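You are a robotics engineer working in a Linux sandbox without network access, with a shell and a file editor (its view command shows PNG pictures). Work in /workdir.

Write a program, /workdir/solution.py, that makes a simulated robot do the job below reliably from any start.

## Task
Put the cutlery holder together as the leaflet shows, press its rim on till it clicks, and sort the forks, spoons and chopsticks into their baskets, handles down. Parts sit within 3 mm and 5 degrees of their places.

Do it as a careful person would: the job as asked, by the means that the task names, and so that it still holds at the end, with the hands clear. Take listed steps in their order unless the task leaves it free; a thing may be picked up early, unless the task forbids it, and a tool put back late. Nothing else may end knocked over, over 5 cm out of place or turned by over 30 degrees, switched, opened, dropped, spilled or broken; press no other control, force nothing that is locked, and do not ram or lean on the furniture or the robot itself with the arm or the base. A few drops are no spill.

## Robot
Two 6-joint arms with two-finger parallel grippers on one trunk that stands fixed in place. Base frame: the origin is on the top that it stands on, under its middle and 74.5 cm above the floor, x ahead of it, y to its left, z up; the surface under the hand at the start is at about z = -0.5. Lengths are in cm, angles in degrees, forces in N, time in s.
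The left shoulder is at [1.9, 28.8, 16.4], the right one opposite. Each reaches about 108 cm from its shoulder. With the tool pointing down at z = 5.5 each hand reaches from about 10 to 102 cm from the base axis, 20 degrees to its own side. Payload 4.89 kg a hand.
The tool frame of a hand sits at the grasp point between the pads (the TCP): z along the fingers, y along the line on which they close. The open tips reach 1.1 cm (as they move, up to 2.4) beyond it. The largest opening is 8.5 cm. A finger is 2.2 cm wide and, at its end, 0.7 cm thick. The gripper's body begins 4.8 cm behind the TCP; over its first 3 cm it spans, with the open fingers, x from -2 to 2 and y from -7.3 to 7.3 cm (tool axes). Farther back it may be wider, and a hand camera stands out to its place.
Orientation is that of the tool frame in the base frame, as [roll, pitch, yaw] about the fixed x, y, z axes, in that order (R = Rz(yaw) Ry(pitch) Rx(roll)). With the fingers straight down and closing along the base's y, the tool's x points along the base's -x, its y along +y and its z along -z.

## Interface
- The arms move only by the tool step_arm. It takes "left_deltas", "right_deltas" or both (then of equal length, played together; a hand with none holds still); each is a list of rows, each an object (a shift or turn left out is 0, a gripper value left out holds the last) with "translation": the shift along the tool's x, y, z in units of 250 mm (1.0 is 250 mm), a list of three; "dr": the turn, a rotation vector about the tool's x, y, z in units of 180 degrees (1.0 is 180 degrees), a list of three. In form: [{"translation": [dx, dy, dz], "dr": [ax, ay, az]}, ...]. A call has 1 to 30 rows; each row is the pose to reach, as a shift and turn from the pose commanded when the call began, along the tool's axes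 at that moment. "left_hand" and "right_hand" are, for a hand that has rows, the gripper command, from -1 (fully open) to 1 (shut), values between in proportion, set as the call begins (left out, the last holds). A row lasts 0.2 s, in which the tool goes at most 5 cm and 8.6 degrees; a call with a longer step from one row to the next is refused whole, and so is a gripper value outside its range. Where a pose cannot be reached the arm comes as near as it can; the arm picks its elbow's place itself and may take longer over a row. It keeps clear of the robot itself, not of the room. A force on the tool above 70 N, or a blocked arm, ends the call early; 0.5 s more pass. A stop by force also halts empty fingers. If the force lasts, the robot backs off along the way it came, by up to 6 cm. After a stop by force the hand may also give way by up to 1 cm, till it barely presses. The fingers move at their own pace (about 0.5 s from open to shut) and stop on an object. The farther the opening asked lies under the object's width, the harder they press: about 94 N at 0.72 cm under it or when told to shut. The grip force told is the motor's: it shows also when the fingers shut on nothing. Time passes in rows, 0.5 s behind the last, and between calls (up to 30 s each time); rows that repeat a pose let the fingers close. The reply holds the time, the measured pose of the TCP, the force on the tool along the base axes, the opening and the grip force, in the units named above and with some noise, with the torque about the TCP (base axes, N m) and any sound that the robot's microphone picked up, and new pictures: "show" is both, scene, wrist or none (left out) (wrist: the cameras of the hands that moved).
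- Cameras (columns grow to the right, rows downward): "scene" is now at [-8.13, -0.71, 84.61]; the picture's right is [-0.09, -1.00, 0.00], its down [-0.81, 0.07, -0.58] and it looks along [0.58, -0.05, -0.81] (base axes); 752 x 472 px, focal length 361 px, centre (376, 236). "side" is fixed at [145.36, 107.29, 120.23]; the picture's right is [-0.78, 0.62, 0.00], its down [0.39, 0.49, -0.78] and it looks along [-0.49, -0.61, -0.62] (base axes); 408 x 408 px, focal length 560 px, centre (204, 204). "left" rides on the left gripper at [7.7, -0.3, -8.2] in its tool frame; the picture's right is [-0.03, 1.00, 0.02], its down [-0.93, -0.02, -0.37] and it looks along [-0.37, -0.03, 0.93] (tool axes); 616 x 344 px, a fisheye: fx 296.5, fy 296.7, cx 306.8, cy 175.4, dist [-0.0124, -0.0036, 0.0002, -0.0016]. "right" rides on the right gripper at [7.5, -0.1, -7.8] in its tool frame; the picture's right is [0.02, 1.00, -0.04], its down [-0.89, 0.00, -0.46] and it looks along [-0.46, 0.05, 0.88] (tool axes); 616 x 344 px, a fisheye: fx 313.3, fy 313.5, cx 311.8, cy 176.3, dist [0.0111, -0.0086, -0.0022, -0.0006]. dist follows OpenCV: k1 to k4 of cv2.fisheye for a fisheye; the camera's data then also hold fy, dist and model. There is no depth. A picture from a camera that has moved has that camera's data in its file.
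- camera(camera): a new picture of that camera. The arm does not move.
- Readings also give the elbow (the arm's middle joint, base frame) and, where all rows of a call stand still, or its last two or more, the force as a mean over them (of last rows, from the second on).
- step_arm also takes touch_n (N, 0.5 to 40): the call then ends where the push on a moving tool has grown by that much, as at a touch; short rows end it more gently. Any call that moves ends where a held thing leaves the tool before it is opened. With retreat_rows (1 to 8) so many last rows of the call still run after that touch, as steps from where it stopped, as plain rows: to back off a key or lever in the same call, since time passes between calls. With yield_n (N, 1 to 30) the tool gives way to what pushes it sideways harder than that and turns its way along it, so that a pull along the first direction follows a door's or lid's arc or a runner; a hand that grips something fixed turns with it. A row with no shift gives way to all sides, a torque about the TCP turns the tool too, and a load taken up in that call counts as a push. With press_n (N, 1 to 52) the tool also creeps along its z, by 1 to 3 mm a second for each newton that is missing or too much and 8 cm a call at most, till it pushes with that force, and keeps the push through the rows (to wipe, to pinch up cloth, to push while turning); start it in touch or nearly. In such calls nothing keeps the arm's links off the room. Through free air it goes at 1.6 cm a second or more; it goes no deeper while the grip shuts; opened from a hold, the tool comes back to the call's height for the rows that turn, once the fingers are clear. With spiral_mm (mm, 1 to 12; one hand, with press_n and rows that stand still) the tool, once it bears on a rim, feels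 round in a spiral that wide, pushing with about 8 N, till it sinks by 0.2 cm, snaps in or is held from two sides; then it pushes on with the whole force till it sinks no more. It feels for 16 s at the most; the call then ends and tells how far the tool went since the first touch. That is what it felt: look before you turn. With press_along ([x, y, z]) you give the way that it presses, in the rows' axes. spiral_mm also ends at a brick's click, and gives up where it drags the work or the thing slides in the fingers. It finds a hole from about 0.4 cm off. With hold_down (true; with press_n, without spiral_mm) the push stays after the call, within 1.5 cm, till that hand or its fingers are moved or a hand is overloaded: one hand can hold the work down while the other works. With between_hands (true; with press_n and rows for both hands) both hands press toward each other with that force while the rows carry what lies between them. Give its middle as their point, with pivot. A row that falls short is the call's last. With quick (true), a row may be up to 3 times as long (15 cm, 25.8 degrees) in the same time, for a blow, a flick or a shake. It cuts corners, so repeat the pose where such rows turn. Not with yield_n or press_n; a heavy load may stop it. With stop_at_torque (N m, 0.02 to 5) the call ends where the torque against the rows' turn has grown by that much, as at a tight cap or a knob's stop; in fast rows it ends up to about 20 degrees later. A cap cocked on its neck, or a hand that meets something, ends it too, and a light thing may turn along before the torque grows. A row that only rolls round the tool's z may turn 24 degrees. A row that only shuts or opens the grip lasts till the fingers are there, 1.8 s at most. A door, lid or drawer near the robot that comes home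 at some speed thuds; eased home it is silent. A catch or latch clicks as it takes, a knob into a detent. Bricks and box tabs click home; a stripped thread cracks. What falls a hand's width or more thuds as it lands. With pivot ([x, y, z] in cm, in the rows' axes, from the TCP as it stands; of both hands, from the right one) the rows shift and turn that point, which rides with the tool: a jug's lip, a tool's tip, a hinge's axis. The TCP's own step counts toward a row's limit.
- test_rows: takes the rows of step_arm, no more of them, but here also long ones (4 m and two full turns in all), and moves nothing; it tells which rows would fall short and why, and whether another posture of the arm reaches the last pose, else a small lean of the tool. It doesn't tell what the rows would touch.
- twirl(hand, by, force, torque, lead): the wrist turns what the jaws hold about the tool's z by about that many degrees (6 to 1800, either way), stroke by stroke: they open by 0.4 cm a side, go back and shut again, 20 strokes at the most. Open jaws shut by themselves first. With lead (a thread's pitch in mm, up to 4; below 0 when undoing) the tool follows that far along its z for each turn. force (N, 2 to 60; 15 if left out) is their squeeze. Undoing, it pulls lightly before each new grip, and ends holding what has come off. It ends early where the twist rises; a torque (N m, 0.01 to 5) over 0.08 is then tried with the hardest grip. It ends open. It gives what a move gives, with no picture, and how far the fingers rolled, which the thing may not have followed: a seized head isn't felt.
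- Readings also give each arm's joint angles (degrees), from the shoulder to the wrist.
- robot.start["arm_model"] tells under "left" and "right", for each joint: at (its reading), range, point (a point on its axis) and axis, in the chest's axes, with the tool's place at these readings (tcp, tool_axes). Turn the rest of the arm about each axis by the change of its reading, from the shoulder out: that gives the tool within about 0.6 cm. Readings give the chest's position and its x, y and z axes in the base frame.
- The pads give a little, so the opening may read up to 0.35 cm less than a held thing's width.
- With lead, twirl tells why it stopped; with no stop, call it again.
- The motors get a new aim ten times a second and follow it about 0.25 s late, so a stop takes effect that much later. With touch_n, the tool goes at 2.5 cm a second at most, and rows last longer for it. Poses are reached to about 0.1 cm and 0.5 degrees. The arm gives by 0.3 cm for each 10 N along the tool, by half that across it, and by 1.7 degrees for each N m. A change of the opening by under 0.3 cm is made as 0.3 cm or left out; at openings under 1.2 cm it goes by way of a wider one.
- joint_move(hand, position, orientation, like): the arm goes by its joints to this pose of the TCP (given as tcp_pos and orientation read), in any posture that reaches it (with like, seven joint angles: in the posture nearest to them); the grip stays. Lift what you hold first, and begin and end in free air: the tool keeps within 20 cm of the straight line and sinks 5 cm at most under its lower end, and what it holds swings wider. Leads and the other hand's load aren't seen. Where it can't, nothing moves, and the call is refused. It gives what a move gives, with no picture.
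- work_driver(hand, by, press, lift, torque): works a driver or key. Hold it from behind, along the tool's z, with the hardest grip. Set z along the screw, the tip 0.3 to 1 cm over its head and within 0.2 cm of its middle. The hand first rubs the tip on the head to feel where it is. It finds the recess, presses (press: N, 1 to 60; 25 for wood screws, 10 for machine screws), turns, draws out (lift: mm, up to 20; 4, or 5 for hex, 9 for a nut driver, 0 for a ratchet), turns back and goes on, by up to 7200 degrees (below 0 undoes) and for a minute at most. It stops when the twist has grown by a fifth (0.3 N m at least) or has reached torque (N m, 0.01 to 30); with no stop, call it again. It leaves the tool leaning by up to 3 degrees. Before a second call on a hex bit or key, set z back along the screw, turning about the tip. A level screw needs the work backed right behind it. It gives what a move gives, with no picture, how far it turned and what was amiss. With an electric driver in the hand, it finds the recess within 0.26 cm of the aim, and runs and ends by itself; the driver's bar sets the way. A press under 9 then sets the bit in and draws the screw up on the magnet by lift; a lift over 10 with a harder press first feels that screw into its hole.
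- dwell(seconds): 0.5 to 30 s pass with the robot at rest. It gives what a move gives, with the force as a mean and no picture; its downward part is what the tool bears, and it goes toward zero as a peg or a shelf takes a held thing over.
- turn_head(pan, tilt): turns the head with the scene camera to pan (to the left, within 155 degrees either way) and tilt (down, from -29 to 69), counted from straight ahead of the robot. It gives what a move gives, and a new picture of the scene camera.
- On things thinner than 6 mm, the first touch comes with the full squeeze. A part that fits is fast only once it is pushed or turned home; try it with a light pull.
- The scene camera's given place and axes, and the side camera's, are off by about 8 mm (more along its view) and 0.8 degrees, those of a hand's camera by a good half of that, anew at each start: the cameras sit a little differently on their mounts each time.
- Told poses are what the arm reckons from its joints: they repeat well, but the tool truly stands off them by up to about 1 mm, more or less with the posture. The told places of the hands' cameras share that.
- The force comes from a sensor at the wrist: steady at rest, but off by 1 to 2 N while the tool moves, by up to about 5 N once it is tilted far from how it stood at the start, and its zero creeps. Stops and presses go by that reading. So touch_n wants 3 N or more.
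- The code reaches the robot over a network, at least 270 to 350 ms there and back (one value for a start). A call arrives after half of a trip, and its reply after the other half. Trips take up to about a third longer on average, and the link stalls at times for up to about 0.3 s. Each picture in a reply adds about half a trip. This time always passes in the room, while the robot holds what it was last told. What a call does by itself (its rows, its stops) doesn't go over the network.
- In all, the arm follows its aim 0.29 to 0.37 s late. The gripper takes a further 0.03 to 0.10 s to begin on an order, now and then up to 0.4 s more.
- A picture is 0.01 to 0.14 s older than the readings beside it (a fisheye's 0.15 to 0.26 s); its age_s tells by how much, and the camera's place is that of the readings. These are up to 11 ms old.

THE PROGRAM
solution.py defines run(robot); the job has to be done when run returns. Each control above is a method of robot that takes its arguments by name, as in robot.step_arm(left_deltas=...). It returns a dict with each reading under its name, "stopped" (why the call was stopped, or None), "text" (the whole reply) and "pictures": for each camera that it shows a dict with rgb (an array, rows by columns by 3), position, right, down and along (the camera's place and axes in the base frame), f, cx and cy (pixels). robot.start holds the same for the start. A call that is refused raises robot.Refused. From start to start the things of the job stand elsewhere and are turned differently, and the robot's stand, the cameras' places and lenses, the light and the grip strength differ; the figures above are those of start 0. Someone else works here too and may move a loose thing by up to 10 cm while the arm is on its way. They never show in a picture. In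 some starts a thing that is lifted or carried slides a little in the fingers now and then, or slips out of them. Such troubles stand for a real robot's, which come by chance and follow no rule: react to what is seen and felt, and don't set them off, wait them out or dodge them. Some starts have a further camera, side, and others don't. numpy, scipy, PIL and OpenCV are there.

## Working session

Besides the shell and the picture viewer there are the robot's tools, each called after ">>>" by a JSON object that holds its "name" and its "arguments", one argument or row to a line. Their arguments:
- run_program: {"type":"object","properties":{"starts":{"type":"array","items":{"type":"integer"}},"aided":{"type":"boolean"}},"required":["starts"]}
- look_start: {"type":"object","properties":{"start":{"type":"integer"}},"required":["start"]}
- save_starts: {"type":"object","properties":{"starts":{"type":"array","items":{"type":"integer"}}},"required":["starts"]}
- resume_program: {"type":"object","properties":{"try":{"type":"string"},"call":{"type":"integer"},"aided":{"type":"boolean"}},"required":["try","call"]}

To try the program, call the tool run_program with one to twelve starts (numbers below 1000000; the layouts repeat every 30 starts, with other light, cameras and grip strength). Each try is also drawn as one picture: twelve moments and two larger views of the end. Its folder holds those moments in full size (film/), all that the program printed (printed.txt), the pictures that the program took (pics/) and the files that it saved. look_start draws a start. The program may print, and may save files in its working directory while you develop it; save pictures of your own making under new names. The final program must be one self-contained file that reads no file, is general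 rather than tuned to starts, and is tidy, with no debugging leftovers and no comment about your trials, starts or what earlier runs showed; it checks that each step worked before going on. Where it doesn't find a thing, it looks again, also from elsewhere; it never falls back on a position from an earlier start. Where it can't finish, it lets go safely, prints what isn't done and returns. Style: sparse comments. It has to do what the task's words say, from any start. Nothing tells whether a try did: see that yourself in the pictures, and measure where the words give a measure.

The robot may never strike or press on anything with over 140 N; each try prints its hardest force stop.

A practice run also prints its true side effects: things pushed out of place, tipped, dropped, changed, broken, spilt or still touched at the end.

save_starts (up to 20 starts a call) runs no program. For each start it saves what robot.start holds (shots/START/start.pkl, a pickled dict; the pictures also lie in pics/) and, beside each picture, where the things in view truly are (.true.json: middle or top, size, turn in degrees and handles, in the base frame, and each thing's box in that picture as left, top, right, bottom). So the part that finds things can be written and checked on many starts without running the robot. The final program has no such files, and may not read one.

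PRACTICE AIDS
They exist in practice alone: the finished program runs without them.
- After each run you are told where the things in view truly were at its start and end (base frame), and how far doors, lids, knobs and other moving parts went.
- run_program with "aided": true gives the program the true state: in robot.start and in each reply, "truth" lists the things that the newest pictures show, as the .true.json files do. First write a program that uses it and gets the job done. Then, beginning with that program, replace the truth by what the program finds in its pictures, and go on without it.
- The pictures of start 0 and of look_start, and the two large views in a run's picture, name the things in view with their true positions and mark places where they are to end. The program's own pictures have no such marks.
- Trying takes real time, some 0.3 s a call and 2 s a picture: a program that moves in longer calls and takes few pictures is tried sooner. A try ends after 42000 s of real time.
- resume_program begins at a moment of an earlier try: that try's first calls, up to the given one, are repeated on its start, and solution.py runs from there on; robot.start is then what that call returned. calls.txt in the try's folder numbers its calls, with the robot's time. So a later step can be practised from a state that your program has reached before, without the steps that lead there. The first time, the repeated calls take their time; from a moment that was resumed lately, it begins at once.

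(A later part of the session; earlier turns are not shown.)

>>> {"name": "run_program", "arguments": {
  "starts": [242,243,244,245,246,247,248,249,250,251,252,253]
}}

```text
start 242: the program ran to its end; ended at 2066 s after 852 calls; force stops 0; side effects: none; picture: runs/040_start242/film.png
truly, at the start (base frame, cm): steel sleeve middle [61.4, -1.8, 4.6], turned -77.0 degrees; green chopstick basket middle [39.6, -41.0, 5.6], turned -174.0 degrees; red chopstick middle [48.9, -34.2, 1.5], turned -96.0 degrees; red chopstick middle [45.4, -35.1, 1.5], turned 93.0 degrees; red chopstick middle [42.0, 28.6, 1.5], turned 98.0 degrees; red chopstick middle [38.2, 27.6, 1.5], turned 96.0 degrees; blue spoon basket middle [38.4, -30.1, 5.6], turned 97.0 degrees; cream spoon middle [62.0, -36.0, 1.0], turned -163.0 degrees; cream spoon middle [60.9, -26.9, 1.0], turned 3.0 degrees; cream spoon middle [54.8, 16.2, 1.0], turned 163.0 degrees; cream spoon middle [53.0, 28.8, 1.0], turned 8.0 degrees; red fork basket middle [30.4, 28.7, 5.6], turned 121.0 degrees; cream fork middle [59.2, -42.5, 1.0], turned 16.0 degrees; cream fork middle [60.3, -32.5, 1.0], turned 12.0 degrees; cream fork middle [55.0, 21.6, 1.0], turned 164.0 degrees; cream fork middle [50.3, 44.0, 0.7], turned -93.0 degrees
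truly, at the end (base frame, cm): steel sleeve middle [46.3, -2.9, 5.2], turned -83.0 degrees; green chopstick basket middle [47.2, -10.7, 6.2], turned -83.0 degrees; red chopstick middle [48.4, -8.6, 12.0], turned -154.0 degrees; red chopstick middle [48.8, -12.4, 12.0], turned -154.0 degrees; red chopstick middle [45.9, -12.7, 12.0], turned -154.0 degrees; red chopstick middle [45.6, -9.0, 12.0], turned -154.0 degrees; blue spoon basket middle [46.3, -3.0, 6.2], turned 97.0 degrees; cream spoon middle [46.7, -1.1, 9.3], turned -173.0 degrees; cream spoon middle [47.2, -4.9, 9.3], turned -172.0 degrees; cream spoon middle [44.3, -5.5, 9.3], turned -152.0 degrees; cream spoon middle [43.8, -1.6, 9.3], turned -165.0 degrees; red fork basket middle [45.4, 4.7, 6.2], turned 96.0 degrees; cream fork middle [46.2, 2.7, 9.6], turned -167.0 degrees; cream fork middle [45.9, 6.4, 9.7], turned -164.0 degrees; cream fork middle [43.5, 2.4, 9.7], turned -156.0 degrees; cream fork middle [42.9, 6.2, 9.6], turned -174.0 degrees
Trying again: the sleeve slipped out of the fingers.
Trying again: the chopstick slipped out of the fingers.
Trying again: the chopstick slipped out of the fingers.
Trying again: the spoon slid in the fingers.
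The holder is assembled and the cutlery is sorted.

start 243: the program ran to its end; ended at 1677 s after 697 calls; force stops 0; side effects: none; picture: runs/040_start243/film.png
truly, at the start (base frame, cm): steel sleeve middle [60.2, 18.5, 4.9], turned -85.0 degrees; green chopstick basket middle [46.8, 57.3, 5.9], turned 105.0 degrees; red chopstick middle [49.4, -15.5, 1.7], turned 92.0 degrees; red chopstick middle [46.0, -16.7, 1.7], turned -82.0 degrees; red chopstick middle [42.7, 46.5, 1.7], turned 105.0 degrees; red chopstick middle [38.4, 45.6, 1.7], turned 103.0 degrees; blue spoon basket middle [39.4, -13.7, 5.9], turned 126.0 degrees; cream spoon middle [60.5, -18.0, 1.2], turned -5.0 degrees; cream spoon middle [61.5, -7.8, 1.2], turned 168.0 degrees; cream spoon middle [54.1, 33.4, 1.2], turned 1.0 degrees; cream spoon middle [52.1, 47.3, 1.2], turned -6.0 degrees; red fork basket middle [37.6, -35.4, 5.1], turned -66.0 degrees; cream fork middle [64.8, -23.1, 1.2], turned -13.0 degrees; cream fork middle [62.5, -12.7, 1.2], turned -3.0 degrees; cream fork middle [55.1, 42.4, 1.2], turned 5.0 degrees; cream fork middle [55.7, 58.5, 1.0], turned 81.0 degrees
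truly, at the end (base frame, cm): steel sleeve middle [46.8, 15.4, 5.5], turned -83.0 degrees; green chopstick basket middle [47.6, 7.8, 6.5], turned 97.0 degrees; red chopstick middle [48.8, 9.8, 12.3], turned -168.0 degrees; red chopstick middle [49.3, 6.2, 12.3], turned -168.0 degrees; red chopstick middle [45.9, 9.5, 12.3], turned -168.0 degrees; red chopstick middle [46.3, 5.8, 12.3], turned -168.0 degrees; blue spoon basket middle [46.8, 15.5, 6.5], turned 96.0 degrees; cream spoon middle [47.2, 17.2, 9.5], turned -175.0 degrees; cream spoon middle [47.6, 13.7, 9.5], turned -171.0 degrees; cream spoon middle [44.4, 17.0, 9.5], turned -174.0 degrees; cream spoon middle [44.7, 13.5, 9.5], turned -170.0 degrees; red fork basket middle [46.0, 23.1, 6.5], turned -83.0 degrees; cream fork middle [46.7, 21.6, 9.9], turned -176.0 degrees; cream fork middle [46.4, 24.8, 9.9], turned -172.0 degrees; cream fork middle [43.5, 24.3, 9.9], turned -161.0 degrees; cream fork middle [44.1, 20.9, 10.0], turned -160.0 degrees
The holder is assembled and the cutlery is sorted.

start 244: the program ran to its end; ended at 1853 s after 773 calls; force stops 0; side effects: none; picture: runs/040_start244/film.png
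truly, at the start (base frame, cm): steel sleeve middle [57.9, -6.5, 4.2], turned 78.0 degrees; green chopstick basket middle [37.3, 24.6, 5.2], turned -101.0 degrees; red chopstick middle [41.3, -36.4, 1.0], turned 81.0 degrees; red chopstick middle [38.3, -36.1, 1.0], turned -104.0 degrees; red chopstick middle [47.1, 26.1, 1.0], turned 92.0 degrees; red chopstick middle [43.0, 26.9, 1.0], turned 91.0 degrees; blue spoon basket middle [27.7, -45.0, 5.2], turned 147.0 degrees; cream spoon middle [53.5, -39.4, 0.5], turned -7.0 degrees; cream spoon middle [54.5, -28.0, 0.5], turned -6.0 degrees; cream spoon middle [58.8, 10.4, 0.5], turned -21.0 degrees; cream spoon middle [58.0, 23.4, 0.5], turned -8.0 degrees; red fork basket middle [31.6, -30.9, 5.2], turned -2.0 degrees; cream fork middle [54.0, -45.5, 0.6], turned -10.0 degrees; cream fork middle [55.0, -34.4, 0.6], turned -9.0 degrees; cream fork middle [57.2, 18.1, 0.6], turned -6.0 degrees; cream fork middle [62.5, 32.8, 0.6], turned -158.0 degrees
truly, at the end (base frame, cm): steel sleeve middle [44.9, -5.2, 4.8], turned 85.0 degrees; green chopstick basket middle [44.1, -12.9, 5.8], turned -95.0 degrees; red chopstick middle [45.8, -11.2, 11.6], turned -164.0 degrees; red chopstick middle [45.4, -14.8, 11.6], turned -164.0 degrees; red chopstick middle [42.5, -11.0, 11.6], turned 179.0 degrees; red chopstick middle [42.5, -14.6, 11.6], turned -164.0 degrees; blue spoon basket middle [44.9, -5.1, 5.8], turned 85.0 degrees; cream spoon middle [45.6, -3.3, 8.8], turned 167.0 degrees; cream spoon middle [45.3, -7.0, 8.8], turned 172.0 degrees; cream spoon middle [42.7, -3.2, 8.8], turned 175.0 degrees; cream spoon middle [42.4, -6.9, 8.8], turned 177.0 degrees; red fork basket middle [45.7, 2.5, 5.8], turned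 85.0 degrees; cream fork middle [47.3, 0.5, 9.3], turned -9.0 degrees; cream fork middle [43.5, 4.6, 9.2], turned 175.0 degrees; cream fork middle [46.4, 3.8, 9.2], turned -172.0 degrees; cream fork middle [43.2, 0.5, 9.2], turned -170.0 degrees
Trying again: the chopstick slipped out of the fingers.
The holder is assembled and the cutlery is sorted.

start 245: the program ran to its end; ended at 1698 s after 696 calls; force stops 0; side effects: none; picture: runs/040_start245/film.png
truly, at the start (base frame, cm): steel sleeve middle [63.4, 6.9, 4.3], turned -101.0 degrees; green chopstick basket middle [34.8, 28.2, 5.3], turned -71.0 degrees; red chopstick middle [49.3, -27.8, 1.2], turned -92.0 degrees; red chopstick middle [45.3, -27.6, 1.2], turned 89.0 degrees; red chopstick middle [44.4, 34.9, 1.2], turned 86.0 degrees; red chopstick middle [40.9, 35.1, 1.2], turned -86.0 degrees; blue spoon basket middle [37.9, -20.2, 5.3], turned -100.0 degrees; cream spoon middle [62.0, -31.4, 0.7], turned 8.0 degrees; cream spoon middle [61.6, -18.9, 0.7], turned 10.0 degrees; cream spoon middle [58.1, 22.8, 0.7], turned -2.0 degrees; cream spoon middle [56.1, 33.2, 0.7], turned 0.0 degrees; red fork basket middle [35.6, -45.5, 4.9], turned -35.0 degrees; cream fork middle [60.6, -35.1, 0.7], turned -174.0 degrees; cream fork middle [59.9, -24.1, 0.7], turned 5.0 degrees; cream fork middle [55.3, 27.2, 0.7], turned -3.0 degrees; cream fork middle [53.5, 41.6, 0.7], turned 38.0 degrees
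truly, at the end (base frame, cm): steel sleeve middle [47.5, 3.7, 4.9], turned -86.0 degrees; green chopstick basket middle [48.0, -4.1, 5.9], turned -86.0 degrees; red chopstick middle [49.9, -5.8, 11.7], turned 4.0 degrees; red chopstick middle [49.2, -2.1, 11.7], turned 173.0 degrees; red chopstick middle [46.4, -2.3, 11.7], turned 173.0 degrees; red chopstick middle [46.6, -6.0, 11.7], turned 173.0 degrees; blue spoon basket middle [47.6, 3.7, 5.9], turned -87.0 degrees; cream spoon middle [48.1, 5.4, 9.0], turned -177.0 degrees; cream spoon middle [48.3, 1.9, 9.0], turned 180.0 degrees; cream spoon middle [45.2, 5.3, 9.0], turned -172.0 degrees; cream spoon middle [45.4, 1.3, 9.0], turned -153.0 degrees; red fork basket middle [47.0, 11.3, 5.9], turned 94.0 degrees; cream fork middle [47.4, 13.6, 9.3], turned 171.0 degrees; cream fork middle [47.6, 10.1, 9.3], turned 165.0 degrees; cream fork middle [44.8, 8.9, 9.3], turned -158.0 degrees; cream fork middle [44.5, 13.5, 9.3], turned 161.0 degrees
The holder is assembled and the cutlery is sorted.

start 246: the program ran to its end; ended at 1681 s after 681 calls; force stops 0; side effects: none; picture: runs/040_start246/film.png
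truly, at the start (base frame, cm): steel sleeve middle [58.4, -9.1, 4.5], turned 88.0 degrees; green chopstick basket middle [34.1, 35.5, 5.5], turned -48.0 degrees; red chopstick middle [39.3, -29.8, 1.4], turned 82.0 degrees; red chopstick middle [35.6, -29.0, 1.4], turned 85.0 degrees; red chopstick middle [45.8, 33.5, 1.4], turned 77.0 degrees; red chopstick middle [42.2, 32.9, 1.4], turned -95.0 degrees; blue spoon basket middle [30.5, -24.7, 5.5], turned 91.0 degrees; cream spoon middle [51.4, -35.8, 0.9], turned 2.0 degrees; cream spoon middle [53.4, -23.3, 0.9], turned -8.0 degrees; cream spoon middle [57.4, 20.7, 0.9], turned -15.0 degrees; cream spoon middle [55.4, 29.4, 0.9], turned -8.0 degrees; red fork basket middle [29.3, -35.4, 5.5], turned -89.0 degrees; cream fork middle [47.9, -41.1, 0.9], turned -8.0 degrees; cream fork middle [49.6, -29.4, 0.9], turned -5.0 degrees; cream fork middle [57.0, 24.7, 0.9], turned -5.0 degrees; cream fork middle [59.4, 41.3, 0.9], turned 179.0 degrees
truly, at the end (base frame, cm): steel sleeve middle [43.4, 1.6, 5.1], turned 84.0 degrees; green chopstick basket middle [42.5, -6.2, 6.1], turned -96.0 degrees; red chopstick middle [41.2, -4.2, 11.9], turned 166.0 degrees; red chopstick middle [40.9, -7.8, 11.9], turned 166.0 degrees; red chopstick middle [44.2, -4.4, 11.9], turned 166.0 degrees; red chopstick middle [43.8, -8.1, 11.9], turned 166.0 degrees; blue spoon basket middle [43.3, 1.5, 6.1], turned 84.0 degrees; cream spoon middle [41.2, 3.7, 9.2], turned 172.0 degrees; cream spoon middle [41.0, -0.6, 9.2], turned -138.0 degrees; cream spoon middle [43.6, -0.8, 9.2], turned -171.0 degrees; cream spoon middle [44.1, 3.3, 9.2], turned 174.0 degrees; red fork basket middle [44.2, 9.2, 6.1], turned -97.0 degrees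; cream fork middle [42.1, 11.1, 9.5], turned 178.0 degrees; cream fork middle [41.7, 7.6, 9.5], turned 175.0 degrees; cream fork middle [44.6, 7.3, 9.5], turned 174.0 degrees; cream fork middle [45.0, 10.9, 9.5], turned 173.0 degrees
The holder is assembled and the cutlery is sorted.

start 247: the program ran to its end; ended at 1726 s after 710 calls; force stops 0; side effects: none; picture: runs/040_start247/film.png
truly, at the start (base frame, cm): steel sleeve middle [61.4, 4.4, 4.8], turned -97.0 degrees; green chopstick basket middle [34.4, -15.8, 5.8], turned -105.0 degrees; red chopstick middle [44.3, -22.9, 1.7], turned -94.0 degrees; red chopstick middle [40.5, -22.0, 1.7], turned -86.0 degrees; red chopstick middle [48.5, 40.0, 1.7], turned -80.0 degrees; red chopstick middle [44.4, 40.4, 1.4], turned -75.0 degrees; blue spoon basket middle [38.6, 44.2, 5.8], turned -75.0 degrees; cream spoon middle [55.2, -28.4, 1.2], turned 12.0 degrees; cream spoon middle [54.7, -15.3, 1.2], turned -24.0 degrees; cream spoon middle [61.7, 26.3, 1.2], turned -20.0 degrees; cream spoon middle [59.0, 40.9, 1.2], turned -157.0 degrees; red fork basket middle [48.0, -41.0, 5.0], turned 179.0 degrees; cream fork middle [54.2, -32.7, 1.2], turned 3.0 degrees; cream fork middle [57.4, -21.5, 1.2], turned 169.0 degrees; cream fork middle [59.8, 34.0, 1.2], turned -6.0 degrees; cream fork middle [59.2, 47.4, 1.2], turned -153.0 degrees
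truly, at the end (base frame, cm): steel sleeve middle [47.1, 8.4, 5.4], turned -94.0 degrees; green chopstick basket middle [46.5, 0.6, 6.4], turned -94.0 degrees; red chopstick middle [45.1, -1.1, 12.2], turned -175.0 degrees; red chopstick middle [44.8, 2.5, 12.2], turned 176.0 degrees; red chopstick middle [48.1, 2.3, 12.2], turned -175.0 degrees; red chopstick middle [47.8, -1.3, 12.2], turned -175.0 degrees; blue spoon basket middle [47.1, 8.3, 6.4], turned -94.0 degrees; cream spoon middle [44.9, 10.2, 9.5], turned 176.0 degrees; cream spoon middle [44.6, 6.2, 9.5], turned -164.0 degrees; cream spoon middle [47.5, 6.2, 9.5], turned -174.0 degrees; cream spoon middle [47.8, 10.2, 9.5], turned 176.0 degrees; red fork basket middle [47.7, 16.0, 6.4], turned -94.0 degrees; cream fork middle [48.2, 14.4, 9.9], turned 169.0 degrees; cream fork middle [48.5, 17.4, 9.9], turned -175.0 degrees; cream fork middle [45.5, 17.5, 9.9], turned -164.0 degrees; cream fork middle [45.2, 13.9, 9.9], turned -162.0 degrees
Trying again: the rim is not where it was.
Trying again: the fingers missed the spoon.
The holder is assembled and the cutlery is sorted.

start 248: the program ran to its end; ended at 1704 s after 711 calls; force stops 0; side effects: none; picture: runs/040_start248/film.png
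truly, at the start (base frame, cm): steel sleeve middle [62.2, 3.3, 4.3], turned -101.0 degrees; green chopstick basket middle [31.1, -17.6, 5.3], turned -39.0 degrees; red chopstick middle [42.6, -25.2, 1.2], turned 74.0 degrees; red chopstick middle [39.2, -24.0, 1.2], turned 71.0 degrees; red chopstick middle [49.4, 38.0, 1.2], turned -108.0 degrees; red chopstick middle [46.2, 38.0, 1.2], turned -108.0 degrees; blue spoon basket middle [40.1, 44.1, 5.3], turned -6.0 degrees; cream spoon middle [54.5, -29.6, 0.7], turned -6.0 degrees; cream spoon middle [54.0, -18.7, 0.7], turned -3.0 degrees; cream spoon middle [61.0, 22.2, 0.7], turned -34.0 degrees; cream spoon middle [62.7, 35.7, 0.7], turned 164.0 degrees; red fork basket middle [30.3, -29.9, 5.3], turned 38.0 degrees; cream fork middle [56.5, -35.9, 0.7], turned -27.0 degrees; cream fork middle [55.2, -25.0, 0.7], turned 178.0 degrees; cream fork middle [58.8, 29.9, 0.7], turned -2.0 degrees; cream fork middle [58.7, 44.5, 0.7], turned 35.0 degrees
truly, at the end (base frame, cm): steel sleeve middle [47.1, 6.5, 4.9], turned -96.0 degrees; green chopstick basket middle [46.2, -1.2, 5.9], turned -96.0 degrees; red chopstick middle [44.7, -2.8, 11.7], turned -175.0 degrees; red chopstick middle [45.1, 0.8, 11.7], turned -175.0 degrees; red chopstick middle [47.1, -3.2, 11.7], turned 176.0 degrees; red chopstick middle [47.9, 0.4, 11.7], turned -175.0 degrees; blue spoon basket middle [47.1, 6.6, 5.9], turned -96.0 degrees; cream spoon middle [44.5, 4.6, 9.0], turned -165.0 degrees; cream spoon middle [45.0, 8.5, 9.0], turned 174.0 degrees; cream spoon middle [47.5, 5.2, 9.0], turned 153.0 degrees; cream spoon middle [48.9, 7.7, 9.0], turned -86.0 degrees; red fork basket middle [48.0, 14.2, 5.9], turned 84.0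 degrees; cream fork middle [50.0, 15.7, 9.4], turned -5.0 degrees; cream fork middle [48.4, 12.4, 9.4], turned 174.0 degrees; cream fork middle [45.9, 16.1, 9.4], turned 174.0 degrees; cream fork middle [45.5, 12.8, 9.4], turned 174.0 degrees
Trying again: the fork slid in the fingers.
The holder is assembled and the cutlery is sorted.

start 249: the program ran to its end; ended at 1658 s after 692 calls; force stops 0; side effects: none; picture: runs/040_start249/film.png
truly, at the start (base frame, cm): steel sleeve middle [57.8, -4.4, 4.2], turned -82.0 degrees; green chopstick basket middle [31.8, -32.6, 5.2], turned -76.0 degrees; red chopstick middle [40.5, -37.8, 1.1], turned 89.0 degrees; red chopstick middle [36.6, -37.9, 1.1], turned -103.0 degrees; red chopstick middle [42.3, 24.9, 1.1], turned 96.0 degrees; red chopstick middle [38.2, 25.2, 1.1], turned -88.0 degrees; blue spoon basket middle [32.2, 27.9, 5.2], turned 111.0 degrees; cream spoon middle [50.3, -42.4, 0.6], turned -173.0 degrees; cream spoon middle [52.9, -29.7, 0.6], turned 10.0 degrees; cream spoon middle [53.2, 11.5, 0.6], turned -176.0 degrees; cream spoon middle [52.4, 24.5, 0.6], turned 4.0 degrees; red fork basket middle [24.8, -48.7, 5.0], turned 106.0 degrees; cream fork middle [50.2, -47.8, 0.6], turned -163.0 degrees; cream fork middle [52.1, -35.8, 0.6], turned -12.0 degrees; cream fork middle [53.5, 16.8, 0.6], turned -3.0 degrees; cream fork middle [51.7, 29.3, 0.6], turned -178.0 degrees
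truly, at the end (base frame, cm): steel sleeve middle [42.2, -6.3, 4.8], turned -91.0 degrees; green chopstick basket middle [42.0, -14.1, 5.8], turned -91.0 degrees; red chopstick middle [40.5, -15.8, 11.6], turned 171.0 degrees; red chopstick middle [43.4, -15.9, 11.6], turned 171.0 degrees; red chopstick middle [43.4, -12.2, 11.6], turned 171.0 degrees; red chopstick middle [40.7, -12.2, 11.6], turned 171.0 degrees; blue spoon basket middle [42.3, -6.2, 5.8], turned 89.0 degrees; cream spoon middle [41.0, -8.5, 9.0], turned -81.0 degrees; cream spoon middle [40.1, -4.4, 9.0], turned 179.0 degrees; cream spoon middle [43.9, -8.6, 8.9], turned -75.0 degrees; cream spoon middle [42.9, -4.5, 8.9], turned 178.0 degrees; red fork basket middle [42.3, 1.5, 5.8], turned 88.0 degrees; cream fork middle [44.0, -0.5, 9.3], turned 174.0 degrees; cream fork middle [41.2, 3.3, 9.3], turned 178.0 degrees; cream fork middle [43.0, 3.1, 9.3], turned -173.0 degrees; cream fork middle [40.3, -0.5, 9.3], turned -154.0 degrees
The holder is assembled and the cutlery is sorted.

start 250: the program ran to its end; ended at 1767 s after 735 calls; force stops 0; side effects: none; picture: runs/040_start250/film.png
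truly, at the start (base frame, cm): steel sleeve middle [61.0, 0.8, 4.9], turned 94.0 degrees; green chopstick basket middle [47.3, -44.8, 5.4], turned -130.0 degrees; red chopstick middle [44.8, -26.8, 1.7], turned -93.0 degrees; red chopstick middle [42.0, -26.7, 1.7], turned 84.0 degrees; red chopstick middle [44.2, 36.6, 1.7], turned -72.0 degrees; red chopstick middle [40.2, 36.3, 1.7], turned 100.0 degrees; blue spoon basket middle [35.8, -22.6, 5.9], turned 95.0 degrees; cream spoon middle [56.7, -30.5, 1.2], turned 167.0 degrees; cream spoon middle [56.9, -17.6, 1.2], turned -15.0 degrees; cream spoon middle [57.6, 23.2, 1.2], turned -163.0 degrees; cream spoon middle [56.6, 35.4, 1.2], turned 11.0 degrees; red fork basket middle [35.6, 30.9, 5.9], turned -98.0 degrees; cream fork middle [55.5, -35.2, 1.2], turned -4.0 degrees; cream fork middle [58.6, -23.1, 1.2], turned -4.0 degrees; cream fork middle [57.6, 28.5, 1.2], turned 7.0 degrees; cream fork middle [56.0, 39.5, 1.2], turned -173.0 degrees
truly, at the end (base frame, cm): steel sleeve middle [45.5, 4.6, 5.5], turned 91.0 degrees; green chopstick basket middle [45.6, -3.0, 6.5], turned -89.0 degrees; red chopstick middle [44.1, -1.2, 12.3], turned -147.0 degrees; red chopstick middle [47.0, -4.7, 12.3], turned -147.0 degrees; red chopstick middle [44.1, -4.7, 12.3], turned -147.0 degrees; red chopstick middle [47.0, -1.2, 12.3], turned -147.0 degrees; blue spoon basket middle [45.5, 4.7, 6.5], turned 91.0 degrees; cream spoon middle [43.3, 2.3, 9.5], turned -157.0 degrees; cream spoon middle [43.2, 6.5, 9.5], turned -178.0 degrees; cream spoon middle [46.2, 2.9, 9.5], turned -177.0 degrees; cream spoon middle [46.1, 6.3, 9.5], turned -175.0 degrees; red fork basket middle [45.3, 12.4, 6.5], turned -89.0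 degrees; cream fork middle [46.0, 13.7, 10.0], turned -146.0 degrees; cream fork middle [45.9, 10.7, 9.9], turned 176.0 degrees; cream fork middle [43.1, 14.7, 9.9], turned 146.0 degrees; cream fork middle [43.0, 10.0, 9.9], turned -157.0 degrees
Trying again: the spoon slipped out of the fingers.
The holder is assembled and the cutlery is sorted.

start 251: the program ran to its end; ended at 1827 s after 724 calls; force stops 0; side effects: none; picture: runs/040_start251/film.png
truly, at the start (base frame, cm): steel sleeve middle [63.2, 7.5, 4.5], turned -86.0 degrees; green chopstick basket middle [33.6, -32.6, 5.5], turned -4.0 degrees; red chopstick middle [46.6, -25.3, 1.4], turned -95.0 degrees; red chopstick middle [43.1, -25.2, 1.4], turned -100.0 degrees; red chopstick middle [46.2, 37.1, 1.4], turned -87.0 degrees; red chopstick middle [43.3, 37.2, 1.4], turned 94.0 degrees; blue spoon basket middle [35.8, -17.7, 5.5], turned -92.0 degrees; cream spoon middle [59.4, -30.3, 0.9], turned 7.0 degrees; cream spoon middle [57.0, -17.0, 0.9], turned 5.0 degrees; cream spoon middle [60.6, 23.9, 0.9], turned -14.0 degrees; cream spoon middle [59.3, 37.1, 0.9], turned -1.0 degrees; red fork basket middle [36.2, 33.1, 5.5], turned 179.0 degrees; cream fork middle [58.0, -37.0, 0.9], turned -11.0 degrees; cream fork middle [60.0, -24.0, 0.9], turned 12.0 degrees; cream fork middle [58.4, 31.6, 0.9], turned -6.0 degrees; cream fork middle [61.9, 46.5, 0.9], turned 162.0 degrees
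truly, at the end (base frame, cm): steel sleeve middle [47.4, 5.8, 5.1], turned -90.0 degrees; green chopstick basket middle [47.3, -2.0, 6.1], turned 90.0 degrees; red chopstick middle [45.7, -3.7, 11.9], turned 176.0 degrees; red chopstick middle [45.7, -0.1, 11.9], turned 176.0 degrees; red chopstick middle [48.7, -0.2, 11.9], turned 176.0 degrees; red chopstick middle [48.7, -3.8, 11.9], turned 176.0 degrees; blue spoon basket middle [47.4, 5.8, 6.1], turned -90.0 degrees; cream spoon middle [48.0, 4.1, 9.2], turned 178.0 degrees; cream spoon middle [47.9, 7.6, 9.2], turned 176.0 degrees; cream spoon middle [45.0, 8.0, 9.2], turned 159.0 degrees; cream spoon middle [45.1, 3.5, 9.2], turned -158.0 degrees; red fork basket middle [47.3, 13.4, 6.1], turned 90.0 degrees; cream fork middle [48.1, 11.1, 9.6], turned -160.0 degrees; cream fork middle [47.9, 15.0, 9.6], turned -172.0 degrees; cream fork middle [45.0, 14.7, 9.5], turned -162.0 degrees; cream fork middle [46.1, 11.1, 9.6], turned -79.0 degrees
Trying again: the rim slipped out of the fingers.
Trying again: the spoon slid in the fingers.
The holder is assembled and the cutlery is sorted.

start 252: the program ran to its end; ended at 1709 s after 722 calls; force stops 0; side effects: none; picture: runs/040_start252/film.png
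truly, at the start (base frame, cm): steel sleeve middle [65.3, 11.6, 4.1], turned -83.0 degrees; green chopstick basket middle [36.8, 36.1, 5.1], turned -171.0 degrees; red chopstick middle [54.2, -22.2, 0.7], turned -104.0 degrees; red chopstick middle [49.8, -22.1, 0.9], turned 87.0 degrees; red chopstick middle [46.9, 41.0, 0.9], turned 105.0 degrees; red chopstick middle [43.5, 39.9, 0.9], turned 105.0 degrees; blue spoon basket middle [43.4, -20.0, 5.1], turned 32.0 degrees; cream spoon middle [64.8, -24.5, 0.4], turned -148.0 degrees; cream spoon middle [65.4, -12.9, 0.4], turned -154.0 degrees; cream spoon middle [59.7, 27.4, 0.4], turned 9.0 degrees; cream spoon middle [57.8, 40.3, 0.4], turned 176.0 degrees; red fork basket middle [46.0, -40.8, 4.6], turned -12.0 degrees; cream fork middle [64.5, -30.8, 0.5], turned 17.0 degrees; cream fork middle [63.8, -19.6, 0.5], turned -145.0 degrees; cream fork middle [60.8, 35.2, 0.5], turned -160.0 degrees; cream fork middle [57.2, 51.8, 0.5], turned 57.0 degrees
truly, at the end (base frame, cm): steel sleeve middle [51.2, 9.3, 4.7], turned -83.0 degrees; green chopstick basket middle [52.1, 1.7, 5.7], turned 98.0 degrees; red chopstick middle [50.9, -0.3, 11.5], turned 173.0 degrees; red chopstick middle [50.4, 3.3, 11.5], turned 173.0 degrees; red chopstick middle [53.7, 0.1, 11.5], turned 173.0 degrees; red chopstick middle [53.2, 3.6, 11.5], turned 173.0 degrees; blue spoon basket middle [51.2, 9.2, 5.7], turned 98.0 degrees; cream spoon middle [52.1, 7.6, 8.7], turned -179.0 degrees; cream spoon middle [51.6, 11.0, 8.7], turned -175.0 degrees; cream spoon middle [48.7, 10.9, 8.7], turned -172.0 degrees; cream spoon middle [49.2, 6.7, 8.7], turned -151.0 degrees; red fork basket middle [50.2, 16.9, 5.7], turned 97.0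 degrees; cream fork middle [50.6, 18.8, 9.1], turned -176.0 degrees; cream fork middle [51.0, 15.4, 9.1], turned -174.0 degrees; cream fork middle [48.2, 14.3, 9.1], turned -151.0 degrees; cream fork middle [47.7, 18.4, 9.1], turned -169.0 degrees
Trying again: the fingers missed the fork.
The holder is assembled and the cutlery is sorted.

start 253: the program ran to its end; ended at 1967 s after 788 calls; force stops 0; side effects: none; picture: runs/040_start253/film.png
truly, at the start (base frame, cm): steel sleeve middle [69.8, 10.5, 4.5], turned -92.0 degrees; green chopstick basket middle [41.1, -36.2, 5.2], turned -74.0 degrees; red chopstick middle [53.0, -20.3, 1.4], turned -81.0 degrees; red chopstick middle [48.2, -19.9, 1.4], turned -84.0 degrees; red chopstick middle [54.5, 42.8, 1.4], turned 94.0 degrees; red chopstick middle [50.7, 42.9, 1.4], turned 94.0 degrees; blue spoon basket middle [44.5, 37.7, 5.5], turned -120.0 degrees; cream spoon middle [64.2, -25.0, 0.9], turned 1.0 degrees; cream spoon middle [62.0, -12.1, 0.9], turned 168.0 degrees; cream spoon middle [63.9, 30.9, 0.9], turned -179.0 degrees; cream spoon middle [65.7, 42.6, 0.9], turned 5.0 degrees; red fork basket middle [54.3, -38.4, 5.1], turned -50.0 degrees; cream fork middle [64.5, -30.6, 0.9], turned -160.0 degrees; cream fork middle [63.7, -19.6, 0.9], turned 0.0 degrees; cream fork middle [64.9, 35.7, 0.9], turned -11.0 degrees; cream fork middle [62.8, 55.3, 0.7], turned -47.0 degrees
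truly, at the end (base frame, cm): steel sleeve middle [54.2, 11.0, 5.1], turned -92.0 degrees; green chopstick basket middle [53.9, 3.4, 6.1], turned -91.0 degrees; red chopstick middle [52.4, 5.2, 11.9], turned -173.0 degrees; red chopstick middle [52.3, 1.6, 11.9], turned -173.0 degrees; red chopstick middle [55.4, 1.6, 11.9], turned -173.0 degrees; red chopstick middle [55.4, 5.1, 11.9], turned -173.0 degrees; blue spoon basket middle [54.2, 11.1, 6.1], turned -91.0 degrees; cream spoon middle [54.8, 9.2, 9.2], turned -179.0 degrees; cream spoon middle [54.8, 12.8, 9.2], turned 179.0 degrees; cream spoon middle [51.8, 8.8, 9.2], turned -159.0 degrees; cream spoon middle [51.9, 13.1, 9.2], turned 175.0 degrees; red fork basket middle [54.5, 18.7, 6.1], turned 88.0 degrees; cream fork middle [55.0, 16.7, 9.6], turned 178.0 degrees; cream fork middle [52.2, 20.5, 9.6], turned 178.0 degrees; cream fork middle [52.1, 16.5, 9.6], turned -159.0 degrees; cream fork middle [55.1, 20.2, 9.6], turned -170.0 degrees
Trying again: the fingers missed the spoon.
Trying again: the spoon slipped out of the fingers.
The holder is assembled and the cutlery is sorted.
```

```bash
cd /workdir && ./py leafcheck.py '040_*' | cut -c1-200
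```

```text
040_start242 0.3 cm (match 0.96) 0.5 cm (match 0.98)
040_start243 0.3 cm (match 0.98) 0.3 cm (match 0.96)
040_start244 0.3 cm (match 0.95) 0.2 cm (match 0.89)
040_start245 0.0 cm (match 0.97) 0.0 cm (match 0.99)
040_start246 0.0 cm (match 0.93) 0.0 cm (match 0.85)
040_start247 0.6 cm (match 0.95) 0.3 cm (match 0.86)
040_start248 0.2 cm (match 0.96) 0.2 cm (match 0.93)
040_start249 0.5 cm (match 0.89) 0.0 cm (match 0.99)
040_start250 0.5 cm (match 0.96) 0.3 cm (match 0.97)
040_start251 0.0 cm (match 0.98) 0.0 cm (match 1.00)
040_start252 0.0 cm (match 0.95) 0.4 cm (match 0.99)
040_start253 0.0 cm (match 1.00) 0.0 cm (match 0.93)
```

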